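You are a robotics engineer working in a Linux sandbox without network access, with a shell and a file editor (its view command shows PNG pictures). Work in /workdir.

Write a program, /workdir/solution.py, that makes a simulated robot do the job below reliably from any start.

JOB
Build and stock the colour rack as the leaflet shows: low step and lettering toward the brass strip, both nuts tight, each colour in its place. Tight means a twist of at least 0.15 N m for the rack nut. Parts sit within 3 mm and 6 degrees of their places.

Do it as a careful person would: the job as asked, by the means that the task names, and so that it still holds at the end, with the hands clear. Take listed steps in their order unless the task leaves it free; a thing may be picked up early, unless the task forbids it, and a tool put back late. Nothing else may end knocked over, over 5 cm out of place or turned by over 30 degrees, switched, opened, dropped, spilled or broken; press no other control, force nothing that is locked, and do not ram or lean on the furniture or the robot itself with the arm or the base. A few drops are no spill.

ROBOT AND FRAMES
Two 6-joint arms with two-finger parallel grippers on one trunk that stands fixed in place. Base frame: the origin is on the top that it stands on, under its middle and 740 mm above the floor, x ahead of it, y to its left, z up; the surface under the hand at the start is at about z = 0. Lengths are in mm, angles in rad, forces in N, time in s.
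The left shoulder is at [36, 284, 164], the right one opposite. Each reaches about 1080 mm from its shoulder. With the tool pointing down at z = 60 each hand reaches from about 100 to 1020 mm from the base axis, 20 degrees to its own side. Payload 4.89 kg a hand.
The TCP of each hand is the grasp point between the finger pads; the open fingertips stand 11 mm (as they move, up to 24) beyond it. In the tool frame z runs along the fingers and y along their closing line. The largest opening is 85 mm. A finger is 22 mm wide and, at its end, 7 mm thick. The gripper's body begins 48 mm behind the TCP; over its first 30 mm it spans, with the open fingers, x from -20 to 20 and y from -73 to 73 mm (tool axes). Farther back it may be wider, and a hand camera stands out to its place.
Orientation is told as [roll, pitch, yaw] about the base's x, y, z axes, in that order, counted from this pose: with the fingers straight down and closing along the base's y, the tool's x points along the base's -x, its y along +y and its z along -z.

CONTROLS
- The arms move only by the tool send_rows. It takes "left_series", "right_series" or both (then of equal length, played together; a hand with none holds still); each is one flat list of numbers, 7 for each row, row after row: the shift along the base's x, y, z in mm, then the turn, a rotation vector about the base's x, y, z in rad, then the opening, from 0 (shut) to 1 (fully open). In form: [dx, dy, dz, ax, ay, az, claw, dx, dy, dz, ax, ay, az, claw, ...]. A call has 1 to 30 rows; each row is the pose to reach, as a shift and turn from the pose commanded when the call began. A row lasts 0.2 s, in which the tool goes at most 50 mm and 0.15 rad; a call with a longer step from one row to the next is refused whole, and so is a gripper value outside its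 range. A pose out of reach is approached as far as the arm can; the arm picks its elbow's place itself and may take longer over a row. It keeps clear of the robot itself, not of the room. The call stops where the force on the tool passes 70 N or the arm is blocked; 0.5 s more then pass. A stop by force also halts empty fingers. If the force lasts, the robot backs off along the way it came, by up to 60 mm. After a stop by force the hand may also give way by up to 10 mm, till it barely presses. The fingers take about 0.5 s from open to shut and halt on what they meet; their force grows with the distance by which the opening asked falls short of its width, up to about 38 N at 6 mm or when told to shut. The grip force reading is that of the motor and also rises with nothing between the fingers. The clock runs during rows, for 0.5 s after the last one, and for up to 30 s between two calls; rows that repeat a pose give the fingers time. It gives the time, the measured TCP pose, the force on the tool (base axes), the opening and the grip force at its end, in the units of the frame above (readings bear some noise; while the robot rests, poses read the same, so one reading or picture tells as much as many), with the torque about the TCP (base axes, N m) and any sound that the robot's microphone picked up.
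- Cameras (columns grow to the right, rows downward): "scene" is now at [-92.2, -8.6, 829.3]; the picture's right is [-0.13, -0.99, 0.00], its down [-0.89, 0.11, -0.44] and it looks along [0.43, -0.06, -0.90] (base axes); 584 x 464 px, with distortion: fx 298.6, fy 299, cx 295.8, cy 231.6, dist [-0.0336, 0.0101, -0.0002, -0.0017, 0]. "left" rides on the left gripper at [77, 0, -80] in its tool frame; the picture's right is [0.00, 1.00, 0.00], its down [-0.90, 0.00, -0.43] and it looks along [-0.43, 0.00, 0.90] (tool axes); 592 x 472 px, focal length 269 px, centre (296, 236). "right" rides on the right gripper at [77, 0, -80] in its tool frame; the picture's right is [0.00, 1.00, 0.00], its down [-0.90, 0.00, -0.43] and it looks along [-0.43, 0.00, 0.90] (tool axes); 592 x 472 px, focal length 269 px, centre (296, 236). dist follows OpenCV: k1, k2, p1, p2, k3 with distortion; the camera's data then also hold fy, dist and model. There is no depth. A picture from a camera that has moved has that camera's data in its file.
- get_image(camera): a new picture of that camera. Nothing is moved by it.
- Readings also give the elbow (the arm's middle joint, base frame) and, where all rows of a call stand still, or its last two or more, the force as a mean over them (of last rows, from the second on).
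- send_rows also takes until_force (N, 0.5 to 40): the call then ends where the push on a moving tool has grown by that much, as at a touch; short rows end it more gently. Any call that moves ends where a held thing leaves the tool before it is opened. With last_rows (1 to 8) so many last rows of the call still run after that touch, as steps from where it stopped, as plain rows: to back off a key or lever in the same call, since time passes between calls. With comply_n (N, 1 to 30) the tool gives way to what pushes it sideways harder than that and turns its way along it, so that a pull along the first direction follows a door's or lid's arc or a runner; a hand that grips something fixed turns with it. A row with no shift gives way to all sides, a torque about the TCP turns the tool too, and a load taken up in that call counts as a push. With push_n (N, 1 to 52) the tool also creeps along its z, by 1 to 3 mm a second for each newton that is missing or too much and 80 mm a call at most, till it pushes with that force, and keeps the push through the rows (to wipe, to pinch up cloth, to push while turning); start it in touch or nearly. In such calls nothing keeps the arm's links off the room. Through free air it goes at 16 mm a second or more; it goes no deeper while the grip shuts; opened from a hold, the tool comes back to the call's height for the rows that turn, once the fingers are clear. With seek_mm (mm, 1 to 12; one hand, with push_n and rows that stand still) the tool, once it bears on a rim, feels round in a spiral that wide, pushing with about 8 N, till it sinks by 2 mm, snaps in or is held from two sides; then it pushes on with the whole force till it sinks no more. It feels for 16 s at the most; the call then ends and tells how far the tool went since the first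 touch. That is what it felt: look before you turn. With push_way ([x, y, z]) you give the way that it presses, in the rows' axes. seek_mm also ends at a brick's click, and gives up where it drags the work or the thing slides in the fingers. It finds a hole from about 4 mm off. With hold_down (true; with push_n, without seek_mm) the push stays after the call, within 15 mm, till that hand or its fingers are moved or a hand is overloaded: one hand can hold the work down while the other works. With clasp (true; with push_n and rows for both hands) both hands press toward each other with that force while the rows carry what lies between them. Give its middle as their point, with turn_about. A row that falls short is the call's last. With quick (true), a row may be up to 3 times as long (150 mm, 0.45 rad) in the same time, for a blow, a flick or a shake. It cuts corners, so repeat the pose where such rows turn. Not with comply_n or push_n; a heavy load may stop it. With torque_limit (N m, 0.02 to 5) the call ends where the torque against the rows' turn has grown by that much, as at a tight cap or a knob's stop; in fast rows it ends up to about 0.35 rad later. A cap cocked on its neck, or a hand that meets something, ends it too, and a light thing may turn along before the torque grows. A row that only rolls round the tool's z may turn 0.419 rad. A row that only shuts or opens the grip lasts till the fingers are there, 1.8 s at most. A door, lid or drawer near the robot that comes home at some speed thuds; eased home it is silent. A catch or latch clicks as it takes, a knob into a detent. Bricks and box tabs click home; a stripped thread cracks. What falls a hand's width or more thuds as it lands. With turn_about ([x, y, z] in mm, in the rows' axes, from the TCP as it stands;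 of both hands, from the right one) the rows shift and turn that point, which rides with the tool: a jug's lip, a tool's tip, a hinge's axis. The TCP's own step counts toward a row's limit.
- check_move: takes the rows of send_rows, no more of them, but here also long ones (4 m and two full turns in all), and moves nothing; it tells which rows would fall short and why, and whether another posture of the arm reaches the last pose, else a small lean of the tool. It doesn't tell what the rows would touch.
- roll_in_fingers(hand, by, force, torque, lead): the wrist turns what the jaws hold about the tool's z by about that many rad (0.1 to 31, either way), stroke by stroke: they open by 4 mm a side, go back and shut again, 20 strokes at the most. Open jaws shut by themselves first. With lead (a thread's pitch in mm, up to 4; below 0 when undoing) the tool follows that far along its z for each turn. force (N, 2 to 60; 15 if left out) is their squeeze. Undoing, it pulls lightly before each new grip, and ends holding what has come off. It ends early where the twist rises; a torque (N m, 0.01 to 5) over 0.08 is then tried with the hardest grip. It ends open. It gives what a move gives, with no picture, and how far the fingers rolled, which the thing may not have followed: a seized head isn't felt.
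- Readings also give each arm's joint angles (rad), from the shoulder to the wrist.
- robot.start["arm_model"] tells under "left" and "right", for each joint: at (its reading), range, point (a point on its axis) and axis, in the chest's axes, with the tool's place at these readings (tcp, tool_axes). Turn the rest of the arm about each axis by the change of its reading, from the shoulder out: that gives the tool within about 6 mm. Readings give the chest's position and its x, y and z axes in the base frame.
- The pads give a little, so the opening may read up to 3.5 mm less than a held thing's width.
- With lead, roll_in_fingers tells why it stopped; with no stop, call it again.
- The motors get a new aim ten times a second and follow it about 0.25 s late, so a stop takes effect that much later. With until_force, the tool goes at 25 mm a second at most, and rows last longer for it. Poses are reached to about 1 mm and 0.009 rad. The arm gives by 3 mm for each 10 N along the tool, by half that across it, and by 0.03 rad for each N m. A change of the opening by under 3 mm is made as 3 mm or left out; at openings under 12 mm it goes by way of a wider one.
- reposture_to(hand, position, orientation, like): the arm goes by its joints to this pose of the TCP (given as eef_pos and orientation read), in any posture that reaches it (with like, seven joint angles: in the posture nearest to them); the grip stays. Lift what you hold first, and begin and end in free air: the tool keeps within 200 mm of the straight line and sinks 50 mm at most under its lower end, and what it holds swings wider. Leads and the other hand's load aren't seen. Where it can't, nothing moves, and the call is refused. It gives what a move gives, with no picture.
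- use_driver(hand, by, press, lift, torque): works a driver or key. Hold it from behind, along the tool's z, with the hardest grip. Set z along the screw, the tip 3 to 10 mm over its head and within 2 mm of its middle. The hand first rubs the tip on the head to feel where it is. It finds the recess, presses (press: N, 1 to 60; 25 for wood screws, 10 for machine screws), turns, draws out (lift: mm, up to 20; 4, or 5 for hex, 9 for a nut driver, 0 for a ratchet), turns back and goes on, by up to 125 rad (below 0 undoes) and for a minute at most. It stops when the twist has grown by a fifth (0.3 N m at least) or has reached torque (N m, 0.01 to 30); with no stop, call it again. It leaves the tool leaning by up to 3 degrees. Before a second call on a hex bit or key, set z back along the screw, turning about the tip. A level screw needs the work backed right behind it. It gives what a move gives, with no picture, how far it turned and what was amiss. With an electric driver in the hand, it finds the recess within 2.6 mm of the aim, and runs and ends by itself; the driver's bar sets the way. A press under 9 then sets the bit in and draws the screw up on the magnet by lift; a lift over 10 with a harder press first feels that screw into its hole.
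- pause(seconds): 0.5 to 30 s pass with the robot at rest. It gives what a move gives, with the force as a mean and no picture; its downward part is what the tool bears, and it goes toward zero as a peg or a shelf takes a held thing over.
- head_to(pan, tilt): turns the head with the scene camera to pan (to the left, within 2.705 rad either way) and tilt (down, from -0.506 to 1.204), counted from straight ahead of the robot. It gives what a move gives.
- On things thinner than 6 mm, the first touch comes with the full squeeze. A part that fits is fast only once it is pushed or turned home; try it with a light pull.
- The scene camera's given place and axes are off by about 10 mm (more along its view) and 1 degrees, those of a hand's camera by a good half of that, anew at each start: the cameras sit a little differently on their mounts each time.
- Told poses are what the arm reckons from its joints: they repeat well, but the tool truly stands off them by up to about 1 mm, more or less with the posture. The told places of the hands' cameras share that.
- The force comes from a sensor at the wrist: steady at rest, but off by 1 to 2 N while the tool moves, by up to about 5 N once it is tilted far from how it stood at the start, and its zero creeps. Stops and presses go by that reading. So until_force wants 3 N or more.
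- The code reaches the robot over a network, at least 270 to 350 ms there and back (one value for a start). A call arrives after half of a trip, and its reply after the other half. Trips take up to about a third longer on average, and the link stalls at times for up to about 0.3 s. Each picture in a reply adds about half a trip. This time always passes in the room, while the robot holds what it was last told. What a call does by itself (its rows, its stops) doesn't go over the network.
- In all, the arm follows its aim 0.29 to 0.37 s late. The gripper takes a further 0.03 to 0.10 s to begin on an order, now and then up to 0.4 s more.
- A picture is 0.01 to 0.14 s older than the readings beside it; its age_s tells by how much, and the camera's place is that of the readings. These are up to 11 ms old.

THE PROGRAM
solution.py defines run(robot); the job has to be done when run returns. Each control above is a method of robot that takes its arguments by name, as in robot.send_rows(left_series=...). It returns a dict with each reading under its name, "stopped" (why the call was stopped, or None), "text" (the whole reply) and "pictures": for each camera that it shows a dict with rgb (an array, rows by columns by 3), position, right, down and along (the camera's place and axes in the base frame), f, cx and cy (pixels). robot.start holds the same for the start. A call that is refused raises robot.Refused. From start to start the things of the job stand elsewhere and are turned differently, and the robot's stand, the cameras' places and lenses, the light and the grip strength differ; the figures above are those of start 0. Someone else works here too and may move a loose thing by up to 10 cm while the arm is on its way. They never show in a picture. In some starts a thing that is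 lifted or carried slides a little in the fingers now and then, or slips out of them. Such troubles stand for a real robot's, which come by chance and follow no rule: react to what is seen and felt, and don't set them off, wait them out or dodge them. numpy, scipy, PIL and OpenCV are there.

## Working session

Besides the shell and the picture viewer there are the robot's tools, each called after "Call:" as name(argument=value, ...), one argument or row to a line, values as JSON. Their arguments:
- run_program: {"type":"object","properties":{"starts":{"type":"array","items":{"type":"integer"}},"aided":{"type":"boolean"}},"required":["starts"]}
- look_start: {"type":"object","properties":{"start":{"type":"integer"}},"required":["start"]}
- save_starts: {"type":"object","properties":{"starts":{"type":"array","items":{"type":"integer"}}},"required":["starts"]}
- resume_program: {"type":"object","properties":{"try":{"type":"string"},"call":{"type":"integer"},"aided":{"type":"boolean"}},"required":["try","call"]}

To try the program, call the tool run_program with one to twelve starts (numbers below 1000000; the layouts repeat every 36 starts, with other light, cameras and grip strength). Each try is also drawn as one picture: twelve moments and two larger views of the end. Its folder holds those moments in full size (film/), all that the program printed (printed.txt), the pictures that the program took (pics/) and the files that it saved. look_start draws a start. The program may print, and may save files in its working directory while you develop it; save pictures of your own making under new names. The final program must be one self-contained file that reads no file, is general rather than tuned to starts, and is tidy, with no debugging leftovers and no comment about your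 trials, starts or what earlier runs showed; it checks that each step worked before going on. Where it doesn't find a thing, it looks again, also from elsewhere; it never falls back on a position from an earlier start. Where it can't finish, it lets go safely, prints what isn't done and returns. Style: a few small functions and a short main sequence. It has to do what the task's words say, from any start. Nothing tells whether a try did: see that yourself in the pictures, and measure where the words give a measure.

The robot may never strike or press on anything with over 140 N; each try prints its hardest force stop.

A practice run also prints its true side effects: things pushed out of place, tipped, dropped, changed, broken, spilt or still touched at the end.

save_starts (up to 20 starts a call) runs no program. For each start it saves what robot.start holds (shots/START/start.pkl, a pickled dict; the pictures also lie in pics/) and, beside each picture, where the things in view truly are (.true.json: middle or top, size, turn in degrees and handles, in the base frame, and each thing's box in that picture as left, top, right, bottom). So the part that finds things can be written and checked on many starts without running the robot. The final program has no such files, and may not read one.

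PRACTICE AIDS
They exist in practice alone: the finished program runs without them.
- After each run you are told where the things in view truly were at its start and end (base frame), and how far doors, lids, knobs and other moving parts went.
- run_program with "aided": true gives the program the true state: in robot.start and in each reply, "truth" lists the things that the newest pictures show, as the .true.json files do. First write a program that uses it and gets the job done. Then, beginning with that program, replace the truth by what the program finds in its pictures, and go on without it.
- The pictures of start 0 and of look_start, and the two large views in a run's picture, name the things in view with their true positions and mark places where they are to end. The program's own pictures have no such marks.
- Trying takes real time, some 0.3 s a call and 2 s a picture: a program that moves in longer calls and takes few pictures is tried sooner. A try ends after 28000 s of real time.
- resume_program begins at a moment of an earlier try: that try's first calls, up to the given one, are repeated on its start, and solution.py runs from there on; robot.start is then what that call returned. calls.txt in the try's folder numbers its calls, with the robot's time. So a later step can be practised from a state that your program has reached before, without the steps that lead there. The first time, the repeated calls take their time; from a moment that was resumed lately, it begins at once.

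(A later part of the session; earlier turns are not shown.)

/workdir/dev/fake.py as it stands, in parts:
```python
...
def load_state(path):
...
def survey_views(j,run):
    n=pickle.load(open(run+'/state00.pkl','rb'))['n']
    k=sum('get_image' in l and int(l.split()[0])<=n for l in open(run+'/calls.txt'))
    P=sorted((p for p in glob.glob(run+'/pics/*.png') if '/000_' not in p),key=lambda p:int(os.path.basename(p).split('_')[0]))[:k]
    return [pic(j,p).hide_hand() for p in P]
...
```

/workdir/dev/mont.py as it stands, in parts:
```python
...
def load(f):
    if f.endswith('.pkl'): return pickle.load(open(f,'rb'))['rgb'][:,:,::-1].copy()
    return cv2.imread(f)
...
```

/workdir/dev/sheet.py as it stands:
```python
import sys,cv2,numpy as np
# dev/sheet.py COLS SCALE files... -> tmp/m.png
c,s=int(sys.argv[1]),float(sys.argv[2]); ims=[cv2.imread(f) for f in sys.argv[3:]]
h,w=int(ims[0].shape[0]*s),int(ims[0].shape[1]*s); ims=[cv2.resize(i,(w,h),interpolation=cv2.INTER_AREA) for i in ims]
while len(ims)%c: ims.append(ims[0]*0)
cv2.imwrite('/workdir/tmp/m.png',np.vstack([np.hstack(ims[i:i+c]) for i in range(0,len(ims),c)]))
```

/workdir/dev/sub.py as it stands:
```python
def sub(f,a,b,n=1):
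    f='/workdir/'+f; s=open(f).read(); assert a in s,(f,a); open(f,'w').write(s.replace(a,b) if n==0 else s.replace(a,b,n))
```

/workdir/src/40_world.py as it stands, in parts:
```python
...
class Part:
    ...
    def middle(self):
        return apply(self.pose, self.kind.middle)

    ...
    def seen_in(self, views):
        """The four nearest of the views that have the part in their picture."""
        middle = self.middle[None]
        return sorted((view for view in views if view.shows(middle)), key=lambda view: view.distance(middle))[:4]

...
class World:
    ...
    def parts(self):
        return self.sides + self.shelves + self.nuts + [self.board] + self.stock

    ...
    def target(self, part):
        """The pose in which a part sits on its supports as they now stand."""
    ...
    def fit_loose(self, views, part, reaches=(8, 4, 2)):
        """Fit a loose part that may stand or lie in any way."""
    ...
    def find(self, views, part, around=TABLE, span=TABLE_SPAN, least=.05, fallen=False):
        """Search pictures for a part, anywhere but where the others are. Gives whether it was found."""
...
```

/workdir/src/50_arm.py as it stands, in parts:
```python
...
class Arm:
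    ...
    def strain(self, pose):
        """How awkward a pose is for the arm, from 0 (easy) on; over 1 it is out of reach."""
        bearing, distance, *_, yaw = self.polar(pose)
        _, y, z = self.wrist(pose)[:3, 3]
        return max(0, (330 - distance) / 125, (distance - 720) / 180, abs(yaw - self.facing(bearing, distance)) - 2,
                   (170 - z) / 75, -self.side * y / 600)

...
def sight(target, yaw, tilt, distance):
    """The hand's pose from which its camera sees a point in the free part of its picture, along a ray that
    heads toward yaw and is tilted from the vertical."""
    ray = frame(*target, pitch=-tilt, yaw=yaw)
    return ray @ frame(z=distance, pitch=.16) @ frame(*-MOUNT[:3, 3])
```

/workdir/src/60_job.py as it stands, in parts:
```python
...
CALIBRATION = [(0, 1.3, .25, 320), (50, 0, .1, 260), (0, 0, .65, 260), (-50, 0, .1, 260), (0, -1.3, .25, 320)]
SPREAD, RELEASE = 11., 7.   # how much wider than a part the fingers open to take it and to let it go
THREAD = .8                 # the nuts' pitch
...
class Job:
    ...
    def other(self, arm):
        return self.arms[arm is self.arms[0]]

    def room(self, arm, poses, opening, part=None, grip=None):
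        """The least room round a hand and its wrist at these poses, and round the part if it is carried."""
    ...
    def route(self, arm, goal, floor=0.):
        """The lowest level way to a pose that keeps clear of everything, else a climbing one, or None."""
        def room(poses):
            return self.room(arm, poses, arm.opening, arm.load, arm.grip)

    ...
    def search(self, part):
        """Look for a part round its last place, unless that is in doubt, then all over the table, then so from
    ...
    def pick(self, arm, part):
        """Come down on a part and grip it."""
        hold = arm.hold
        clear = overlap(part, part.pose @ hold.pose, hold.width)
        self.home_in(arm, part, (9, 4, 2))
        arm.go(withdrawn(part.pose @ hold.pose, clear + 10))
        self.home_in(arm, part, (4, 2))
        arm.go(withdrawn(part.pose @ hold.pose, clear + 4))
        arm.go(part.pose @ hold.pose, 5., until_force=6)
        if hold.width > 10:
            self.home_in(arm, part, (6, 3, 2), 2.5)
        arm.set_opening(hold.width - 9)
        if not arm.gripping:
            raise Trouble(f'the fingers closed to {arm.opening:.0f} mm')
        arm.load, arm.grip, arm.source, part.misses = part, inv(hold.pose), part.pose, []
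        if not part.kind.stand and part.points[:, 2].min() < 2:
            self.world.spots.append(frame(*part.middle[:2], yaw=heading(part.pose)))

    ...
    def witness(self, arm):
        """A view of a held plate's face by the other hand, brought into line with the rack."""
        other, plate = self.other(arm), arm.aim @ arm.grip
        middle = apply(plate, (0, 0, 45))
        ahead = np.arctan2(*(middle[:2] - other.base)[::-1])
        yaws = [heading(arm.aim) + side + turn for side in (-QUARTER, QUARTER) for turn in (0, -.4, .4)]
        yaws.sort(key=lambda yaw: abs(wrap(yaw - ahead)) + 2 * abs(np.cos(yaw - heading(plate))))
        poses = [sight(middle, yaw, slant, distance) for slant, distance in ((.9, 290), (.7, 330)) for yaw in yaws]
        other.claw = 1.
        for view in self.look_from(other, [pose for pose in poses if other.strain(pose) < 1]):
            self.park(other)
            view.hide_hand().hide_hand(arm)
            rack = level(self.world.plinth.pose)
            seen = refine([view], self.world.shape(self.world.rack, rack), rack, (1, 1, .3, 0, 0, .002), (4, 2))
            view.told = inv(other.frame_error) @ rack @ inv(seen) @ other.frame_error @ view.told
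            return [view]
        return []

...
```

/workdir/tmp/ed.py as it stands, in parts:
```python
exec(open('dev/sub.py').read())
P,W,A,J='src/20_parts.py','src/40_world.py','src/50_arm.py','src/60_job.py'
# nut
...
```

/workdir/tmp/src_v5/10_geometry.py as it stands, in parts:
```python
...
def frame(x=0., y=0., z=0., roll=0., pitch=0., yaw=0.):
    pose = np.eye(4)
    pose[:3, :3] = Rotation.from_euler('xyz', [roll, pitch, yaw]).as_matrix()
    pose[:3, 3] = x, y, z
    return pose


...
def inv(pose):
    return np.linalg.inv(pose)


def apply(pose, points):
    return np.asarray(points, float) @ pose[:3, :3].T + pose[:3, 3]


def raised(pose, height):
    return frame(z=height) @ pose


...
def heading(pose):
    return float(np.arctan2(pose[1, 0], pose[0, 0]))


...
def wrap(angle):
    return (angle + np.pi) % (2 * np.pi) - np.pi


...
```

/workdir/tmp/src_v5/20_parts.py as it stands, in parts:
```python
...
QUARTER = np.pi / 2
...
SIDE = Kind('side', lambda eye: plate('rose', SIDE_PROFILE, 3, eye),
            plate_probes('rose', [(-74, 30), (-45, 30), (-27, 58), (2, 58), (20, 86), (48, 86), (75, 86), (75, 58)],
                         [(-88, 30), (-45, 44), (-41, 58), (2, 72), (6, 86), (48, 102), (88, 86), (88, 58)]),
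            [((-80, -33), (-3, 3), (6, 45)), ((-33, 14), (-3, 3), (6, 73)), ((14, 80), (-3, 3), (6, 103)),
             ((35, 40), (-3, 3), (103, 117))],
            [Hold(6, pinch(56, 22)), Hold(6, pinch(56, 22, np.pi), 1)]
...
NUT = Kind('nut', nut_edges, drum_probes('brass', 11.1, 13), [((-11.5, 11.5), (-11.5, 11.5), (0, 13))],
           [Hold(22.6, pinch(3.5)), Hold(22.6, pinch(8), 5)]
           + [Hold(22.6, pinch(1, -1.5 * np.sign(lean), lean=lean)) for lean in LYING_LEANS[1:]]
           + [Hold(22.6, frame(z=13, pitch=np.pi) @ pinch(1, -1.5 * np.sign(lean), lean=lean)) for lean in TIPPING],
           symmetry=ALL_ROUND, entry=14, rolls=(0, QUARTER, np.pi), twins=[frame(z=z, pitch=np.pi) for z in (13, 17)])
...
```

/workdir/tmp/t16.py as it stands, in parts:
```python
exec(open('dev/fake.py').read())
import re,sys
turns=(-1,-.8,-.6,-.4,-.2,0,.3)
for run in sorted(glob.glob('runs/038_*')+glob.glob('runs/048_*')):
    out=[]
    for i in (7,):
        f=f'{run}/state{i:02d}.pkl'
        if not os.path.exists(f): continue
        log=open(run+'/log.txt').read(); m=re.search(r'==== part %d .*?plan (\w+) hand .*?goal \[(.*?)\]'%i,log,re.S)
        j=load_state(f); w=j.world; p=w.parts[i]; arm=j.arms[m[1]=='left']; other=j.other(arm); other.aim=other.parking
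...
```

```bash
cd /workdir && python3 - <<'EOF'
exec(open('dev/sub.py').read())
sub('src/60_job.py',"""        yaws = [heading(arm.aim) + side + turn for side in (-QUARTER, QUARTER) for turn in (0, -.4, .4)]
""","""        yaws = [heading(arm.aim) + side + turn for side in (-QUARTER, QUARTER) for turn in (0, -.4, .4, -.6, .6)]
""")
sub('src/60_job.py',"""        poses = [sight(middle, yaw, slant, distance) for slant, distance in ((.9, 290), (.7, 330)) for yaw in yaws]
""","""        poses = [sight(middle, yaw, *stance) for stance in ((.9, 290), (1.1, 300), (.7, 330), (.9, 360)) for yaw in yaws]
""")
EOF
cat > tmp/t15.py <<'EOF'
exec(open('dev/fake.py').read())
import re
for run in sorted(glob.glob('runs/038_*')+glob.glob('runs/048_*')):
    out=[]
    for i in (0,1,7):
        f=f'{run}/state{i:02d}.pkl'
        if not os.path.exists(f): continue
        log=open(run+'/log.txt').read(); m=re.search(r'==== part %d .*?plan (\w+) hand .*?goal \[(.*?)\]'%i,log,re.S)
        j=load_state(f); w=j.world; p=w.parts[i]; arm=j.arms[m[1]=='left']; other=j.other(arm); other.aim=other.parking
        kind=p.kind; goal=frame(*map(float,m[2].split())); hold=min(kind.holds[:2],key=lambda h:abs(wrap(heading(w.target(p)@h.pose)-heading(goal))))
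        aside=frame(y=-22*np.sign(p.place[1,3])*(kind is SIDE))
        arm.aim=raised(w.target(p)@aside@hold.pose,kind.entry+20); arm.load=p; arm.grip=inv(hold.pose); p.pose=arm.aim@arm.grip
        arm.reply=dict(arm.reply); arm.reply[arm.name+'_opening']=5
        plate=p.pose; middle=apply(plate,(0,0,45)); ahead=np.arctan2(*(middle[:2]-other.base)[::-1])
        yaws=[heading(arm.aim)+side+turn for side in (-QUARTER,QUARTER) for turn in (0,-.4,.4,-.6,.6)]
        yaws.sort(key=lambda yaw: abs(wrap(yaw-ahead))+2*abs(np.cos(yaw-heading(plate))))
        poses=[(st,yaw,sight(middle,yaw,*st)) for st in ((.9,290),(1.1,300),(.7,330),(.9,360)) for yaw in yaws]
        t=time.process_time(); ok=[]
        for st,yaw,q in poses:
            if other.strain(q)<1 and j.room(other,[q],85)>15 and j.route(other,q):
                ok.append((st,round(wrap(yaw-heading(w.plinth.pose)),1),round(j.room(other,[q],85))))
                if len(ok)==2: break
        out.append(f'{i}:{arm.name[0]} {ok}'.replace(' ','').replace('np.float64',''))
    print(run[5:],*out,flush=True)
EOF
sed -i '2s/import re/import re,time/' tmp/t15.py; python3 tmp/t15.py; awk 'length>120' src/*.py
```

```text
038_start10 0:l[((0.9,290),1.6,28),((0.9,290),1.2,28)] 1:r[((0.9,290),-1.6,28),((0.9,290),-1.2,28)] 7:r[((0.9,290),-0.6,28),((1.1,300),-0.4,28)]
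038_start11 0:l[((0.9,290),1.6,28),((0.9,290),1.2,28)] 1:l[((0.9,290),1.6,28),((0.9,290),1.2,28)] 7:r[((0.9,290),-0.4,28),((0.9,290),-0.6,28)]
038_start12 0:l[((0.9,290),1.6,28),((0.9,290),1.2,28)] 1:l[((0.9,290),1.6,28),((0.9,290),1.2,28)] 7:r[((1.1,300),-0.4,28),((1.1,300),-0.6,28)]
038_start13 0:l[((0.9,290),1.6,28),((0.9,290),1.2,28)] 1:r[((0.9,290),-1.6,28),((0.9,290),-1.2,28)] 7:r[((0.9,290),-0.4,19),((0.9,290),-0.6,28)]
038_start14 0:l[((0.9,290),1.6,28),((0.9,290),1.2,28)] 1:l[((0.9,290),1.6,28),((0.9,290),1.2,28)]
038_start15 0:l[((0.9,290),1.6,28),((0.9,290),1.2,28)] 1:l[((0.9,290),1.6,28),((0.9,290),1.2,28)] 7:r[((0.9,290),-0.4,24),((0.9,290),-0.6,28)]
038_start16 0:l[((0.9,290),1.6,28),((0.9,290),1.2,28)] 1:r[((0.9,290),-1.6,28),((0.9,290),-1.2,28)] 7:r[((0.9,290),-0.4,28),((0.9,290),-0.6,28)]
038_start17 0:l[((0.9,290),1.6,28),((0.9,290),1.2,28)] 1:l[((0.9,290),1.6,28),((0.9,290),2.0,28)] 7:r[((0.9,290),-0.4,28),((0.9,290),-0.6,28)]
038_start18 0:l[((0.9,290),1.6,28),((0.9,290),1.2,28)] 1:l[((0.9,290),1.6,28),((0.9,290),1.2,28)]
038_start19 0:l[((0.9,290),1.6,28),((0.9,290),1.2,28)] 1:l[((0.9,290),1.6,28),((0.9,290),1.2,28)] 7:r[((0.9,290),-0.6,28),((1.1,300),-0.4,28)]
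038_start8 0:l[((0.9,290),1.6,28),((0.9,290),1.2,28)] 1:r[((0.9,290),-1.6,28),((0.9,290),-1.2,28)] 7:r[((0.9,290),-0.6,21),((1.1,300),-0.4,28)]
038_start9 0:l[((0.9,290),1.6,28),((0.9,290),1.2,28)] 1:l[((0.9,290),1.6,28),((0.9,290),1.2,28)] 7:r[((0.9,290),-0.4,28),((0.9,290),-0.6,28)]
048_start14 0:l[((0.9,290),1.6,28),((0.9,290),1.2,28)] 1:l[((0.9,290),1.6,28),((0.9,290),1.2,28)] 7:r[((0.9,290),-0.6,28),((1.1,300),-0.6,28)]
048_start18 0:l[((0.9,290),1.6,28),((0.9,290),1.2,28)] 1:l[((0.9,290),1.6,28),((0.9,290),1.2,28)] 7:r[((0.9,290),-0.6,28),((1.1,300),-0.4,28)]
048_start19 0:l[((0.9,290),1.6,28),((0.9,290),1.2,28)] 1:l[((0.9,290),1.6,28),((0.9,290),1.2,28)] 7:r[((0.9,290),-0.6,28),((1.1,300),-0.4,28)]
048_start20 0:l[((0.9,290),1.6,28),((0.9,290),1.2,28)] 1:l[((0.9,290),1.6,28),((0.9,290),2.0,28)] 7:r[((0.9,290),-0.4,28),((0.9,290),-0.6,28)]
048_start21 0:l[((0.9,290),1.6,28),((0.9,290),1.2,28)] 1:l[((0.9,290),1.6,28),((0.9,290),2.0,28)] 7:r[((0.9,290),-0.4,28),((0.9,290),-0.6,28)]
048_start22 0:l[((0.9,290),1.6,28),((0.9,290),1.2,28)] 1:l[((0.9,290),1.6,28),((0.9,290),1.2,28)] 7:r[((0.9,290),-0.4,28),((0.9,290),-0.6,28)]
048_start23 0:l[((0.9,290),1.6,28),((0.9,290),1.2,28)] 1:l[((0.9,290),1.6,28),((0.9,290),1.2,28)] 7:r[((0.9,290),-0.6,28),((1.1,300),-0.4,28)]
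048_start3 0:l[((0.9,290),1.6,28),((0.9,290),1.2,28)] 1:l[((0.9,290),1.6,28),((0.9,290),2.0,28)] 7:r[((0.9,290),-0.4,28),((0.9,290),-0.6,28)]
048_start5 0:l[((0.9,290),1.6,28),((0.9,290),1.2,28)] 1:l[((0.9,290),1.6,28),((0.9,290),1.2,28)] 7:r[((0.9,290),-0.4,28),((0.9,290),-0.6,28)]
048_start6 0:l[((0.9,290),1.6,28),((0.9,290),1.2,28)] 1:l[((0.9,290),1.6,28),((0.9,290),1.2,28)] 7:r[((1.1,300),-0.6,28),((0.7,330),-0.6,17)]
        poses = [sight(middle, yaw, *stance) for stance in ((.9, 290), (1.1, 300), (.7, 330), (.9, 360)) for yaw in yaws]
```

```bash
cd /workdir && python3 - <<'EOF'
exec(open('dev/sub.py').read())
sub('src/60_job.py',"""        poses = [sight(middle, yaw, *stance) for stance in ((.9, 290), (1.1, 300), (.7, 330), (.9, 360)) for yaw in yaws]
""","""        poses = [sight(middle, yaw, slant, distance) for slant, distance in WITNESS for yaw in yaws]
""")
sub('src/60_job.py',"""SPREAD, RELEASE =""","""WITNESS = [(.9, 290), (1.1, 300), (.7, 330), (.9, 360)]
SPREAD, RELEASE =""")
EOF
cat tmp/t10.py; cat tmp/t12.py; cat dev/build.sh; cat dev/ev.sh
```

```text
exec(open('dev/fake.py').read())
s=sys.argv[1]
run=f'runs/038_start{s}'; j=load_state(run+'/state00.pkl'); w=j.world; V=survey_views(j,run)
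k=[i for i,v in enumerate(V) if v.arm.name=='left'][0]; V=V[1:k]+V[k+1:]
old=[p.pose for p in w.parts]; oldm=[(p.kind,p.middle,heading(p.pose)) for p in w.parts if p.pose is not None]
for p in w.parts: p.pose=p.home=None
out=[]
for part in sorted(w.parts,key=lambda p:p.kind is NUT):
    r=w.find(V,part)
    if not r: out.append(part.kind.name+' NOT FOUND'); continue
    a=w.fit_loose(part.seen_in(V),part)
    d=min((np.linalg.norm(part.middle-m),wrap(heading(part.pose)-h)) for k,m,h in oldm if k is part.kind)
    if d[0]>1.5 or a<.55: out.append('%s d=%.1f turn %.2f agree %.2f'%(part.kind.name,d[0],d[1],a))
print(s,out)
exec(open('dev/fake.py').read())
run='runs/048_start14'; j=load_state(run+'/state00.pkl'); w=j.world; V=survey_views(j,run)
k=[i for i,v in enumerate(V) if v.arm.name=='left'][0]; V=V[1:k]+V[k+1:]
part=w.parts[16]; kind=part.kind
others=[o for o in w.known if o not in (part,w.plinth)]
for pose,score in Map(V,frame(*TABLE[:2,3],0),TABLE_SPAN,4.).search(kind.probes,kind.turns,20):
    part.note(pose); near=part.seen_in(V); a=w.fit_loose(near,part) if near else 0
    print('  ',coords(pose)[[0,1]],'%.2f'%score,'agree %.2f'%a,coords(part.pose)[[0,1]],len(near),[o.kind.name for o in others if part.meets(o)])
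part.pose=frame(203,-53,0); near=part.seen_in(V); print(w.fit_loose(near,part))
ims=[cv2.resize(draw(v,[(kind.shape,part.pose)],scale=5,crop=25),(300,300)) for v in near]; cv2.imwrite('tmp/m.png',np.hstack(ims))
for v in near:
    px=v.project(apply(part.pose,[(0,0,26)]))[0].round().astype(int); c=v.rgb[px[1]-3:px[1]+4,px[0]-3:px[0]+4]
    print(cv2.cvtColor(c.mean((0,1))[None,None],cv2.COLOR_RGB2HSV), v.cue('gold',True)[px[1]-3:px[1]+4,px[0]-3:px[0]+4].mean())
#!/bin/bash
# dev/build.sh [LAST part index] [state pkl]   -> traced solution.py ; dev/build.sh final -> clean
cd /workdir
if [ "$1" = final ]; then cat src/*.py > solution.py; exit; fi
cat src/*.py dev/trace.py > solution.py
[ -n "$1" ] && [ "$1" != - ] && echo "LAST = $1" >> solution.py
[ -n "$2" ] && python3 -c "
import pickle,zlib,base64,numpy as np
st=pickle.load(open('$2','rb')); st['fixed']=st['fixed'].astype(np.float16).astype(np.float32); import sys; print('resume at call',st['n'],file=sys.stderr)
print('import zlib,base64; RESUME = zlib.decompress(base64.b64decode(%r))'%base64.b64encode(zlib.compress(pickle.dumps(st))))" >> solution.py
python3 -m py_compile solution.py
[ -n "$DROPS" ] && echo "DROPS.update({$DROPS})" >> solution.py
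exit 0
#!/bin/bash
# dev/ev.sh RUNDIR from to : events only
grep -v "   no:\|fit inspect\|until_force': 4\|fit fit_l.*agree 0.[6-9]\|fit fit_l.*agree 1\|fit rack True\|fit measure\|   review\|bias jump" $1/log.txt | awk -v a=${2:-0} -v b=${3:-99999} '{n=substr($1,2)+0} n>=a && n<=b' | sed 's/  */ /g; s/stopped in row/row/; s/; the commanded pose is now the measured one//; s/(right hand): //; s/(left hand): //; s/{.hand.*0.8}//' | cut -c1-${W:-170}
```

```bash
cd /workdir && cat > tmp/t17.py <<'EOF'
exec(open('dev/fake.py').read())
for run in sys.argv[1:]:
    j=load_state(run+'/state00.pkl'); w=j.world; V=survey_views(j,run)
    k=[i for i,v in enumerate(V) if v.arm.name=='left'][0]; V=V[1:k]+V[k+1:]
    oldm=[(p.kind,p.middle,heading(p.pose)) for p in w.parts if p.pose is not None]
    for p in w.parts: p.pose=p.home=None
    out=[]
    for part in sorted(w.parts,key=lambda p:p.kind is NUT):
        r=w.find(V,part)
        if not r: out.append(part.kind.name+' NOT FOUND'); continue
        a=w.fit_loose(part.seen_in(V),part)
        d=min((np.linalg.norm(part.middle-m),wrap(heading(part.pose)-h)) for k,m,h in oldm if k is part.kind)
        if d[0]>1.5 or a<.55: out.append('%s d=%.1f turn %.2f agree %.2f at %s'%(part.kind.name,d[0],d[1],a,part.middle.round()))
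    print(run[5:],out,flush=True)
EOF
(python3 tmp/t17.py runs/038_start{8,9,10,11,12,13,15,16,17} > tmp/a.txt 2>&1 &) ; timeout 560 python3 tmp/t17.py runs/048_start{14,3,5,6,18,19,20,21,22,23}; cat tmp/a.txt
```

```text
048_start14 ['back board d=0.1 turn 0.00 agree 0.54 at [ 577. -337.   69.]', 'gold pot d=453.3 turn 0.00 agree 0.88 at [203. -54.  13.]', 'teal pot d=0.0 turn 0.00 agree 0.48 at [194.  28.  13.]']
048_start3 ['back board d=0.1 turn -0.00 agree 0.53 at [ 560. -403.   69.]', 'red bottle d=0.0 turn 0.00 agree 0.44 at [328. 347.  34.]', 'silver pot d=0.1 turn 0.00 agree 0.48 at [112.  -6.  13.]', 'nut d=2.3 turn 0.00 agree 0.45 at [391. 277.   6.]']
048_start5 ['silver pot d=0.1 turn 0.00 agree 0.54 at [ 169. -235.   13.]', 'teal pot d=0.0 turn 0.00 agree 0.44 at [180.  15.  13.]']
048_start6 []
048_start18 ['silver pot d=0.1 turn 0.00 agree 0.54 at [ 258. -279.   13.]', 'teal pot d=1.7 turn 0.00 agree 0.54 at [ 106. -288.   13.]']
048_start19 ['silver pot d=0.0 turn 0.00 agree 0.46 at [216.  82.  13.]', 'teal pot d=1.8 turn 0.00 agree 0.39 at [172. -13.  13.]']
048_start20 ['back board d=0.0 turn 0.00 agree 0.49 at [ 598. -337.   69.]', 'teal pot d=0.0 turn 0.00 agree 0.50 at [122. -61.  13.]']
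048_start21 ['back board d=0.1 turn 0.00 agree 0.55 at [ 556. -381.   69.]', 'silver pot d=2.5 turn 0.00 agree 0.51 at [ 155. -167.   13.]']
048_start22 ['teal pot d=0.1 turn 0.00 agree 0.54 at [145.  81.  13.]']
048_start23 ['silver pot d=0.1 turn 0.00 agree 0.49 at [122. 283.  13.]', 'teal pot d=0.0 turn 0.00 agree 0.51 at [191. 154.  13.]']
038_start8 ['silver pot d=0.0 turn 0.00 agree 0.41 at [282. 119.  13.]']
038_start9 ['back board d=2.2 turn 0.03 agree 0.40 at [ 592. -327.   69.]', 'silver pot d=0.3 turn 0.00 agree 0.54 at [ 155. -125.   13.]', 'nut NOT FOUND']
038_start10 ['silver pot d=0.1 turn 0.00 agree 0.46 at [ 69. -74.  13.]', 'teal pot d=0.1 turn 0.00 agree 0.54 at [ 272. -210.   13.]']
038_start11 ['silver pot d=2.2 turn 0.00 agree 0.36 at [140. -74.  13.]']
038_start12 []
038_start13 ['silver pot d=0.0 turn 0.00 agree 0.49 at [247. -53.  13.]']
038_start15 ['side d=51.1 turn 0.00 agree 0.74 at [340. 109.  61.]', 'silver pot d=0.0 turn 0.00 agree 0.53 at [ 185. -328.   13.]', 'teal pot d=0.2 turn 0.00 agree 0.47 at [117. -35.  13.]']
038_start16 ['silver pot d=0.1 turn 0.00 agree 0.47 at [170. 218.  13.]']
038_start17 ['back board d=0.4 turn 0.00 agree 0.50 at [ 566. -352.   69.]', 'silver pot d=0.0 turn 0.00 agree 0.46 at [167. -77.  13.]']
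```

```bash
cd /workdir && grep -h "survey\|find" runs/038_start9/log.txt | head -5 | cut -c1-600; grep -h "survey\|find" runs/038_start15/log.txt | head -5 | cut -c1-600; python3 - <<'EOF'
import json,glob
for s in (9,15):
    T={}
    for f in glob.glob(f'shots/{s}/pics/*.true.json'):
        d=json.load(open(f)); d=d if isinstance(d,list) else d.get('things',d)
        for t in d:
            if 'nut' in t['name'] or 'side' in t['name']: T[(t['name'],tuple(t.get('centre',t.get('middle'))))]=t.get('yaw')
    print(s,T)
EOF
```

```text
[72 128s] find nut False False
[72 128s] survey plinth(413,-65) side(361,159) side(361,107) shelf(342,-476) shelf(330,-263) shelf(291,-329) nut(171,-43) back(592,-325) red(285,328) orange(283,393) green(80,178) blue(354,237) black(118,267) beige(162,167) purple(84,22) yellow(431,337) gold(246,-24) pink(236,-113) silver(155,-125) teal(267,-169)
[72 133s] survey plinth(410,-116) side(354,158) side(248,136) shelf(345,-476) shelf(436,-387) shelf(353,-313) nut(294,237) nut(219,176) back(620,-392) red(282,12) orange(464,251) green(138,43) blue(585,317) black(260,-53) beige(196,8) purple(165,122) yellow(492,122) gold(222,-170) pink(123,-157) silver(185,-328) teal(117,-35)
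[97 209s] find side True (array([340.03, 108.44,  61.5 ]), 'tilt 0.00')
[187 422s] find shelf True (array([ 433.79, -302.95,    5.5 ]), 'tilt 0.00')
[474 1492s] find black jar True (array([260.69, -86.  ,  15.  ]), 'tilt 1.57')
[578 1677s] find black jar True (array([465.11, 252.5 ,  15.  ]), 'tilt 1.57')
9 {('stepped side', (362.0, 159.0, 62.0)): -90.0, ('stepped side', (362.0, 107.0, 62.0)): -90.0}
15 {('stepped side', (355.0, 158.0, 62.0)): -107.0, ('stepped side', (339.0, 109.0, 62.0)): -107.0}
```

```bash
cd /workdir && dev/build.sh - && tail -3 solution.py && cp -r src tmp/src_v6
```

```text
        return inst(j, part)
    Job.install = install
    _run(robot)
```

Call:
run_program(
  starts=[6,14,37,38,43,44],
  aided=true,
)

```text
start 6: the program ran to its end; ended at 2423 s after 1590 calls; force stops 0; side effects: none; picture: runs/049_start6/film.png
truly, at the start (base frame, mm): marble plinth middle [330.0, -71.0, 9.0], turned -83.0 degrees; stepped side middle [266.0, 175.0, 62.0], turned -80.0 degrees; stepped side middle [275.0, 124.0, 62.0], turned -80.0 degrees; rack shelf middle [324.0, -259.0, 6.0], turned 2.0 degrees; rack shelf middle [286.0, -339.0, 6.0], turned 0.0 degrees; rack shelf middle [297.0, -410.0, 6.0], turned 1.0 degrees; back board middle [524.0, -308.0, 69.0], turned -72.0 degrees; gold glitter pot middle [408.0, 138.0, 13.0], turned -180.0 degrees; pink glitter pot middle [188.0, -1.0, 13.0], turned -25.0 degrees; silver glitter pot middle [150.0, -190.0, 13.0], turned -127.0 degrees; teal glitter pot middle [123.0, -97.0, 13.0], turned 115.0 degrees; black powder jar middle [206.0, 271.0, 21.0], turned -4.0 degrees; beige powder jar middle [229.0, 413.0, 21.0], turned -62.0 degrees; purple powder jar middle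 [439.0, 258.0, 21.0], turned 178.0 degrees; yellow powder jar middle [-9.0, 122.0, 21.0], turned -16.0 degrees; red lacquer bottle middle [258.0, 269.0, 34.0], turned -55.0 degrees
truly, at the end (base frame, mm): marble plinth middle [330.0, -71.0, 9.0], turned -83.0 degrees; stepped side middle [347.0, -183.0, 64.0], turned -83.0 degrees; stepped side middle [319.0, 43.0, 64.0], turned -83.0 degrees; rack shelf middle [277.0, -77.0, 44.0], turned -83.0 degrees; rack shelf middle [324.0, -71.0, 72.0], turned 97.0 degrees; rack shelf middle [370.0, -66.0, 99.0], turned -83.0 degrees; back board middle [403.0, -62.0, 139.0], turned -83.0 degrees; gold glitter pot middle [268.0, -2.0, 56.0], turned 165.0 degrees; pink glitter pot middle [274.0, -52.0, 56.0], turned -63.0 degrees; silver glitter pot middle [280.0, -102.0, 56.0], turned -52.0 degrees; teal glitter pot middle [286.0, -152.0, 56.0], turned 121.0 degrees; black powder jar middle [314.0, 3.0, 92.0], turned 3.0 degrees; beige powder jar middle [321.0, -47.0, 92.0], turned -166.0 degrees; purple powder jar middle [327.0, -96.0, 92.0], turned -174.0 degrees; yellow powder jar middle [332.0, -146.0, 92.0], turned 171.0 degrees; red lacquer bottle middle [360.0, 8.0, 133.0], turned -48.0 degrees
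The rack is built and stocked.

start 14: the program ran to its end; ended at 1736 s after 740 calls; force stops 0; side effects: none; picture: runs/049_start14/film.png
truly, at the start (base frame, mm): marble plinth middle [367.0, -112.0, 9.0], turned -88.0 degrees; stepped side middle [258.0, 159.0, 62.0], turned -92.0 degrees; stepped side middle [256.0, 107.0, 62.0], turned -92.0 degrees; rack shelf middle [304.0, -308.0, 6.0], turned 0.0 degrees; rack shelf middle [268.0, -386.0, 6.0], turned -4.0 degrees; back board middle [576.0, -335.0, 69.0], turned -120.0 degrees; gold glitter pot middle [204.0, -53.0, 13.0], turned -94.0 degrees; pink glitter pot middle [118.0, -133.0, 13.0], turned 39.0 degrees; silver glitter pot middle [123.0, -214.0, 13.0], turned -54.0 degrees; teal glitter pot middle [195.0, 29.0, 13.0], turned -76.0 degrees; black powder jar middle [341.0, 287.0, 21.0], turned 149.0 degrees; beige powder jar middle [11.0, 217.0, 21.0], turned -151.0 degrees; purple powder jar middle [181.0, 358.0, 21.0], turned 18.0 degrees; yellow powder jar middle [178.0, 226.0, 21.0], turned -39.0 degrees; red lacquer bottle middle [381.0, 147.0, 34.0], turned -159.0 degrees; orange lacquer bottle middle [99.0, 167.0, 34.0], turned -62.0 degrees
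truly, at the end (base frame, mm): marble plinth middle [367.0, -112.0, 9.0], turned -88.0 degrees; stepped side middle [366.0, 2.0, 64.0], turned -89.0 degrees; stepped side middle [373.0, -225.0, 64.0], turned -89.0 degrees; rack shelf middle [312.0, -112.0, 44.0], turned -88.0 degrees; rack shelf middle [360.0, -112.0, 72.0], turned -88.0 degrees; rack shelf middle [407.0, -110.0, 99.0], turned 92.0 degrees; back board middle [440.0, -109.0, 139.0], turned -88.0 degrees; gold glitter pot middle [310.0, -37.0, 56.0], turned -116.0 degrees; pink glitter pot middle [312.0, -87.0, 56.0], turned 40.0 degrees; silver glitter pot middle [312.0, -138.0, 56.0], turned 38.0 degrees; teal glitter pot middle [315.0, -188.0, 56.0], turned -30.0 degrees; black powder jar middle [357.0, -37.0, 92.0], turned 150.0 degrees; beige powder jar middle [359.0, -86.0, 92.0], turned -149.0 degrees; purple powder jar middle [360.0, -137.0, 92.0], turned -117.0 degrees; yellow powder jar middle [362.0, -187.0, 92.0], turned -38.0 degrees; red lacquer bottle middle [404.0, -36.0, 133.0], turned -157.0 degrees
The green bottle: the right hand did not arrive: stopped in row 5 (right hand): the held thing left the tool; the commanded pose is now the measured one.
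The rack is built and stocked.

start 37: the program ran to its end; ended at 69 s after 36 calls; force stops 0; side effects: none; picture: runs/049_start37/film.png
truly, at the start (base frame, mm): marble plinth middle [402.0, -186.0, 9.0], turned -90.0 degrees; stepped side middle [337.0, 75.0, 62.0], turned -93.0 degrees; stepped side middle [334.0, 23.0, 62.0], turned -93.0 degrees; rack shelf middle [368.0, -365.0, 6.0], turned 0.0 degrees; rack shelf middle [311.0, -442.0, 6.0], turned 0.0 degrees; rack shelf middle [380.0, -603.0, 6.0], turned -48.0 degrees; back board middle [596.0, -447.0, 69.0], turned -106.0 degrees; gold glitter pot middle [71.0, -116.0, 13.0], turned -180.0 degrees; pink glitter pot middle [148.0, -205.0, 13.0], turned -10.0 degrees; silver glitter pot middle [131.0, -135.0, 13.0], turned 127.0 degrees; teal glitter pot middle [271.0, -268.0, 13.0], turned 100.0 degrees; black powder jar middle [287.0, 215.0, 21.0], turned -153.0 degrees; beige powder jar middle [484.0, 53.0, 21.0], turned -5.0 degrees; purple powder jar middle [250.0, -153.0, 21.0], turned 171.0 degrees; yellow powder jar middle [193.0, 34.0, 21.0], turned 6.0 degrees; red lacquer bottle middle [411.0, 143.0, 34.0], turned -108.0 degrees
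truly, at the end (base frame, mm): marble plinth middle [402.0, -186.0, 9.0], turned -90.0 degrees; stepped side middle [337.0, 75.0, 62.0], turned -93.0 degrees; stepped side middle [334.0, 23.0, 62.0], turned -93.0 degrees; rack shelf middle [368.0, -365.0, 6.0], turned 0.0 degrees; rack shelf middle [311.0, -442.0, 6.0], turned 0.0 degrees; rack shelf middle [380.0, -603.0, 6.0], turned -48.0 degrees; back board middle [596.0, -447.0, 69.0], turned -106.0 degrees; gold glitter pot middle [71.0, -116.0, 13.0], turned -180.0 degrees; pink glitter pot middle [148.0, -205.0, 13.0], turned -10.0 degrees; silver glitter pot middle [131.0, -135.0, 13.0], turned 127.0 degrees; teal glitter pot middle [271.0, -268.0, 13.0], turned 100.0 degrees; black powder jar middle [287.0, 215.0, 21.0], turned -153.0 degrees; beige powder jar middle [484.0, 53.0, 21.0], turned -5.0 degrees; purple powder jar middle [250.0, -153.0, 21.0], turned 171.0 degrees; yellow powder jar middle [193.0, 34.0, 21.0], turned 6.0 degrees; red lacquer bottle middle [411.0, 143.0, 34.0], turned -108.0 degrees
Stopped: the leaflet could not be read.
Not in the rack: side, side, shelf, shelf, shelf, nut, nut, back board

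start 38: the program ran to its end; ended at 2125 s after 1102 calls; force stops 0; side effects: none; picture: runs/049_start38/film.png
truly, at the start (base frame, mm): marble plinth middle [364.0, -128.0, 9.0], turned -85.0 degrees; stepped side middle [279.0, 177.0, 62.0], turned -80.0 degrees; stepped side middle [288.0, 125.0, 62.0], turned -80.0 degrees; rack shelf middle [316.0, -310.0, 6.0], turned 0.0 degrees; rack shelf middle [292.0, -396.0, 6.0], turned -2.0 degrees; rack shelf middle [203.0, -527.0, 6.0], turned 176.0 degrees; back board middle [508.0, -434.0, 69.0], turned -82.0 degrees; gold glitter pot middle [139.0, -130.0, 13.0], turned 150.0 degrees; pink glitter pot middle [76.0, -254.0, 13.0], turned -169.0 degrees; silver glitter pot middle [81.0, -116.0, 13.0], turned -125.0 degrees; teal glitter pot middle [114.0, -25.0, 13.0], turned 22.0 degrees; black powder jar middle [269.0, 258.0, 21.0], turned 120.0 degrees; beige powder jar middle [285.0, 372.0, 21.0], turned -20.0 degrees; purple powder jar middle [404.0, 79.0, 21.0], turned 91.0 degrees; yellow powder jar middle [359.0, 264.0, 21.0], turned -71.0 degrees; orange lacquer bottle middle [8.0, 139.0, 34.0], turned 64.0 degrees
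truly, at the end (base frame, mm): marble plinth middle [364.0, -128.0, 9.0], turned -85.0 degrees; stepped side middle [357.0, -15.0, 64.0], turned -85.0 degrees; stepped side middle [375.0, -241.0, 64.0], turned -85.0 degrees; rack shelf middle [309.0, -132.0, 44.0], turned 95.0 degrees; rack shelf middle [404.0, -125.0, 99.0], turned 95.0 degrees; rack shelf middle [356.0, -129.0, 72.0], turned -85.0 degrees; back board middle [437.0, -122.0, 139.0], turned -85.0 degrees; gold glitter pot middle [302.0, -57.0, 56.0], turned 155.0 degrees; pink glitter pot middle [306.0, -107.0, 56.0], turned -98.0 degrees; silver glitter pot middle [310.0, -157.0, 56.0], turned -121.0 degrees; teal glitter pot middle [314.0, -206.0, 56.0], turned -154.0 degrees; black powder jar middle [350.0, -54.0, 92.0], turned 125.0 degrees; beige powder jar middle [354.0, -104.0, 92.0], turned -15.0 degrees; purple powder jar middle [358.0, -154.0, 92.0], turned 140.0 degrees; yellow powder jar middle [362.0, -204.0, 92.0], turned -67.0 degrees; red lacquer bottle middle [398.0, -51.0, 133.0], turned 67.0 degrees
The shelf: it does not sit in its place.
The nut: it holds its side at the wrong distance for the back board.
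The nut: it holds its side at the wrong distance for the back board.
The rack is built and stocked.

start 43: the program ran to its end; ended at 1745 s after 682 calls; force stops 0; side effects: none; picture: runs/049_start43/film.png
truly, at the start (base frame, mm): marble plinth middle [401.0, -70.0, 9.0], turned -90.0 degrees; stepped side middle [339.0, 181.0, 62.0], turned -90.0 degrees; stepped side middle [339.0, 129.0, 62.0], turned -90.0 degrees; rack shelf middle [262.0, -256.0, 6.0], turned 5.0 degrees; rack shelf middle [276.0, -344.0, 6.0], turned 6.0 degrees; rack shelf middle [287.0, -491.0, 6.0], turned -167.0 degrees; back board middle [595.0, -348.0, 69.0], turned -110.0 degrees; gold glitter pot middle [246.0, -116.0, 13.0], turned -108.0 degrees; pink glitter pot middle [266.0, 2.0, 13.0], turned -151.0 degrees; silver glitter pot middle [144.0, 182.0, 13.0], turned 121.0 degrees; teal glitter pot middle [212.0, 1.0, 13.0], turned 16.0 degrees; black powder jar middle [175.0, 249.0, 21.0], turned -95.0 degrees; beige powder jar middle [293.0, 368.0, 21.0], turned -43.0 degrees; purple powder jar middle [503.0, 173.0, 21.0], turned -70.0 degrees; red lacquer bottle middle [380.0, 291.0, 34.0], turned 168.0 degrees; orange lacquer bottle middle [142.0, 41.0, 34.0], turned 118.0 degrees
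truly, at the end (base frame, mm): marble plinth middle [401.0, -70.0, 9.0], turned -90.0 degrees; stepped side middle [403.0, 44.0, 64.0], turned -90.0 degrees; stepped side middle [405.0, -184.0, 64.0], turned -90.0 degrees; rack shelf middle [347.0, -70.0, 44.0], turned -90.0 degrees; rack shelf middle [394.0, -70.0, 72.0], turned -90.0 degrees; rack shelf middle [441.0, -69.0, 99.0], turned 90.0 degrees; back board middle [475.0, -70.0, 139.0], turned -90.0 degrees; gold glitter pot middle [346.0, 5.0, 56.0], turned -108.0 degrees; pink glitter pot middle [347.0, -45.0, 56.0], turned -151.0 degrees; silver glitter pot middle [346.0, -94.0, 56.0], turned 121.0 degrees; teal glitter pot middle [347.0, -144.0, 56.0], turned 14.0 degrees; black powder jar middle [393.0, 5.0, 92.0], turned -95.0 degrees; beige powder jar middle [393.0, -45.0, 92.0], turned -43.0 degrees; purple powder jar middle [394.0, -94.0, 92.0], turned -70.0 degrees; yellow powder jar middle [394.0, -144.0, 92.0], turned -2.0 degrees; red lacquer bottle middle [440.0, 6.0, 133.0], turned 168.0 degrees
The shelf: it is not where it was seen.
The rack is built and stocked.

start 44: the program ran to its end; ended at 323 s after 228 calls; force stops 0; side effects: none; picture: runs/049_start44/film.png
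truly, at the start (base frame, mm): marble plinth middle [406.0, -254.0, 9.0], turned -93.0 degrees; stepped side middle [335.0, -22.0, 62.0], turned -87.0 degrees; stepped side middle [338.0, -74.0, 62.0], turned -87.0 degrees; rack shelf middle [344.0, -463.0, 6.0], turned 1.0 degrees; rack shelf middle [281.0, -553.0, 6.0], turned 180.0 degrees; rack shelf middle [274.0, -693.0, 6.0], turned 6.0 degrees; back board middle [519.0, -599.0, 69.0], turned -94.0 degrees; gold glitter pot middle [177.0, -255.0, 13.0], turned -57.0 degrees; pink glitter pot middle [151.0, -192.0, 13.0], turned 87.0 degrees; silver glitter pot middle [283.0, 120.0, 13.0], turned -154.0 degrees; teal glitter pot middle [268.0, -216.0, 13.0], turned -118.0 degrees; black powder jar middle [72.0, -108.0, 21.0], turned -142.0 degrees; beige powder jar middle [166.0, 157.0, 21.0], turned 155.0 degrees; purple powder jar middle [522.0, 112.0, 21.0], turned 157.0 degrees; yellow powder jar middle [339.0, 94.0, 21.0], turned 109.0 degrees; red lacquer bottle middle [377.0, 167.0, 34.0], turned 97.0 degrees
truly, at the end (base frame, mm): marble plinth middle [406.0, -254.0, 9.0], turned -93.0 degrees; stepped side middle [415.0, -141.0, 64.0], turned -93.0 degrees; stepped side middle [402.0, -368.0, 64.0], turned -93.0 degrees; rack shelf middle [344.0, -463.0, 6.0], turned 1.0 degrees; rack shelf middle [281.0, -553.0, 6.0], turned 180.0 degrees; rack shelf middle [274.0, -693.0, 6.0], turned 6.0 degrees; back board middle [519.0, -599.0, 69.0], turned -94.0 degrees; gold glitter pot middle [177.0, -255.0, 13.0], turned -57.0 degrees; pink glitter pot middle [151.0, -192.0, 13.0], turned 87.0 degrees; teal glitter pot middle [268.0, -216.0, 13.0], turned -118.0 degrees; black powder jar middle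 [72.0, -108.0, 21.0], turned -142.0 degrees; beige powder jar middle [166.0, 157.0, 21.0], turned 155.0 degrees; orange lacquer bottle middle [116.0, 71.0, 34.0], turned -168.0 degrees; green lacquer bottle middle [200.0, -202.0, 34.0], turned 2.0 degrees; rack nut middle [488.0, 20.0, 7.0], turned 83.0 degrees; sign prop middle [521.0, -600.0, 13.0], turned -94.0 degrees
The side: the rack is not where it was seen.
The side: the left hand has no free way.
The side: the left hand has no free way.
The side: the left hand has no free way.
The side: the left hand has no free way.
The side: the left hand has no free way.
The side: the left hand has no free way.
The side: the left hand has no free way.
The side: the left hand has no free way.
The side: the left hand has no free way.
The side: the left hand has no free way.
The side: the left hand has no free way.
Stopped: the rack cannot be built without the side.
Not in the rack: side, shelf, shelf, shelf, nut, nut, back board, red bottle, orange bottle, green bottle, blue bottle, black jar, beige jar, purple jar, yellow jar, gold pot, pink pot, silver pot, teal pot
```

```bash
cd /workdir; cat runs/049_start37/log.txt | cut -c1-200 | head -30; ls runs/049_start37/pics | head -50; W=200 dev/ev.sh runs/049_start44 0 300 | head -50
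```

```text
[33 55s] !! survey the leaflet could not be read
000_left.json
000_left.png
000_right.json
000_right.png
000_scene.json
000_scene.png
008_right.json
008_right.png
012_right.json
012_right.png
016_right.json
016_right.png
019_right.json
019_right.png
023_right.json
023_right.png
026_right.json
026_right.png
030_right.json
030_right.png
034_right.json
034_right.png
037_right.json
037_right.png
041_right.json
041_right.png
[72 129s] survey plinth(405,-254) side(335,-21) side(338,-73) shelf(344,-463) shelf(281,-552) shelf(275,-692) nut(217,40) nut(489,20) back(522,-601) red(377,165) orange(116,70) green(199,-201) blue(39
[72 129s] ==== part 0 side
[75 153s] plan left hand [357.74 -20.77 80.7 0. 0. 0.05] w 6 goal [ 437.77 -142.2 82.54 0. 0. -0.06]
[81 162s] picked, opening 6.1 F [-0.2, -1.0, 0.8]
[93 189s] fit fit_held side right agree 0.94 [0.11 0. 0.17] [-0. 7. -0.]
[97 196s] lower: True calls 2 [ 0.19 -0.33 -0.01] F [0.4, -0.4, 0.6]
[103 205s] seated [ 0.31 -0.18 0. 0. 0. 0.05]
[103 205s] ==== part 1 side
[106 210s] plan left hand [360.26 -72.23 80.7 0. 0. 0.05] w 6 goal [ 425.33 -369.9 82.64 0. 0. -0.06]
[112 219s] picked, opening 6.1 F [-0.4, -0.1, 0.7]
[124 245s] fit fit_held side right agree 0.95 [ 0.49 0. -0.22] [ 0. 2. -0.]
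[134 260s] CATCH [-0.34 -0.21 8.39] F [-0.3, 0.3, -0.5] M [-0.03, -0.01, -0.01]
[135 262s] RUB [-1.24 0.58 2.49] F [0.8, -0.4, -1.1] M [-0.02, -0.07, -0.02]
[135 262s] lower: True calls 3 [-1.24 0.58 2.49] F [0.8, -0.4, -1.1]
[156 267s] !! inspect the rack is not where it was seen
[162 267s] !! travel the left hand has no free way
[168 267s] !! travel the left hand has no free way
[174 267s] !! travel the left hand has no free way
[180 267s] !! travel the left hand has no free way
[186 267s] !! travel the left hand has no free way
[192 267s] !! travel the left hand has no free way
[198 267s] !! travel the left hand has no free way
[204 267s] !! travel the left hand has no free way
[210 267s] !! travel the left hand has no free way
[216 267s] !! travel the left hand has no free way
[222 267s] !! travel the left hand has no free way
[228 267s] !! travel the left hand has no free way
```

```bash
cd /workdir && sed -n '/\[124 /,/\[170 /p' runs/049_start44/log.txt | cut -c1-220; python3 dev/sheet.py 2 1 runs/049_start37/pics/0{30,34,37,41}_right.png
```

```text
[124 245s]    fit fit_held side right agree 0.95 [ 0.49  0.   -0.22] [ 0.  2. -0.]
[134 260s]    send_rows {'until_force': 4} z 90.6 F [-0.3, 0.3, -0.5] open 6.1 stopped in row 7 (left hand): the force on the tool changed by as much as was asked; the c {} 
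[134 260s]    CATCH [-0.34 -0.21  8.39] F [-0.3, 0.3, -0.5] M [-0.03, -0.01, -0.01]
[135 262s]    RUB [-1.24  0.58  2.49] F [0.8, -0.4, -1.1] M [-0.02, -0.07, -0.02]
[135 262s]  lower: True calls 3 [-1.24  0.58  2.49] F [0.8, -0.4, -1.1]
[139 267s]    no: left hand would fall short: row 3 (row 3: joint 3 at its end (1 is at the shoulder); short by 35.0 mm and 0.0 
[140 267s]    no: left hand would fall short: row 3, 4 (row 3: joint 3 at its end (1 is at the shoulder); short by 34.0 mm and 0
[141 267s]    no: left hand would fall short: row 2, 3, 4 (row 2: joint 3 at its end (1 is at the shoulder); short by 17.0 mm an
[142 267s]    no: left hand would fall short: row 2, 3, 4, 5, 6 (row 2: joint 3 at its end (1 is at the shoulder); short by 11.0
[143 267s]    no: left hand would fall short: row 2, 3, 4, 5, 6, 7 (row 2: joint 3 at its end (1 is at the shoulder); short by 1
[144 267s]    no: left hand would fall short: row 2, 3, 4, 5, 6, 7 (row 2: joint 3 at its end (1 is at the shoulder); short by 2
[145 267s]    no: left hand would fall short: row 3, 4 (row 3: joint 3 at its end (1 is at the shoulder); short by 34.0 mm and 0
[146 267s]    no: left hand would fall short: row 2, 3, 4, 5 (row 2: joint 3 at its end (1 is at the shoulder); short by 18.0 mm
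[147 267s]    no: left hand would fall short: row 2, 3, 4, 5, 6 (row 2: joint 3 at its end (1 is at the shoulder); short by 11.0
[148 267s]    no: left hand would fall short: row 2, 3, 4, 5, 6, 7 (row 2: joint 3 at its end (1 is at the shoulder); short by 1
[149 267s]    no: left hand would fall short: row 2, 3, 4, 5, 6, 7, 8, 9 (row 2: joint 3 at its end (1 is at the shoulder); shor
[150 267s]    no: left hand would fall short: row 2, 3, 4, 5, 6, 7, 8, 9 (row 2: joint 3 at its end (1 is at the shoulder); shor
[151 267s]    no: left hand would fall short: row 2, 3, 4, 5 (row 2: joint 3 at its end (1 is at the shoulder); short by 17.0 mm
[152 267s]    no: left hand would fall short: row 2, 3, 4, 5, 6 (row 2: joint 3 at its end (1 is at the shoulder); short by 10.0
[153 267s]    no: left hand would fall short: row 2, 3, 4, 5, 6, 7, 8 (row 2: joint 3 at its end (1 is at the shoulder); short b
[154 267s]    no: left hand would fall short: row 2, 3, 4, 5, 6, 7, 8, 9 (row 2: joint 3 at its end (1 is at the shoulder); shor
[155 267s]    no: left hand would fall short: row 2, 3, 4, 5, 6, 7, 8, 9, 10, 11 (row 2: joint 3 at its end (1 is at the shoulde
[156 267s]    no: left hand would fall short: row 3, 4, 5 (row 3: joint 3 at its end (1 is at the shoulder); short by 33.0 mm an
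[156 267s] !! inspect the rack is not where it was seen
[157 267s]    no: left hand would fall short: row 2, 3, 4, 5 (row 2: joint 3 at its end (1 is at the shoulder); short by 11.0 mm
[158 267s]    no: left hand would fall short: row 2, 3, 4, 5 (row 2: joint 3 at its end (1 is at the shoulder); short by 11.0 mm
[159 267s]    no: left hand would fall short: row 2, 3, 4, 5 (row 2: joint 3 at its end (1 is at the shoulder); short by 11.0 mm
[160 267s]    no: left hand would fall short: row 2, 3, 4, 5, 6 (row 2: joint 3 at its end (1 is at the shoulder); short by 10.0
[161 267s]    no: left hand would fall short: row 2, 3, 4, 5, 6 (row 2: joint 3 at its end (1 is at the shoulder); short by 10.0
[162 267s]    no: left hand would fall short: row 2, 3, 4, 5, 6 (row 2: joint 3 at its end (1 is at the shoulder); short by 10.0
[162 267s] !! travel the left hand has no free way
[163 267s]    no: left hand would fall short: row 2, 3, 4, 5 (row 2: joint 3 at its end (1 is at the shoulder); short by 11.0 mm
[164 267s]    no: left hand would fall short: row 2, 3, 4, 5 (row 2: joint 3 at its end (1 is at the shoulder); short by 11.0 mm
[165 267s]    no: left hand would fall short: row 2, 3, 4, 5 (row 2: joint 3 at its end (1 is at the shoulder); short by 11.0 mm
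[166 267s]    no: left hand would fall short: row 2, 3, 4, 5, 6 (row 2: joint 3 at its end (1 is at the shoulder); short by 10.0
[167 267s]    no: left hand would fall short: row 2, 3, 4, 5, 6 (row 2: joint 3 at its end (1 is at the shoulder); short by 10.0
[168 267s]    no: left hand would fall short: row 2, 3, 4, 5, 6 (row 2: joint 3 at its end (1 is at the shoulder); short by 10.0
[168 267s] !! travel the left hand has no free way
[169 267s]    no: left hand would fall short: row 2, 3, 4, 5 (row 2: joint 3 at its end (1 is at the shoulder); short by 11.0 mm
[170 267s]    no: left hand would fall short: row 2, 3, 4, 5 (row 2: joint 3 at its end (1 is at the shoulder); short by 11.0 mm
```

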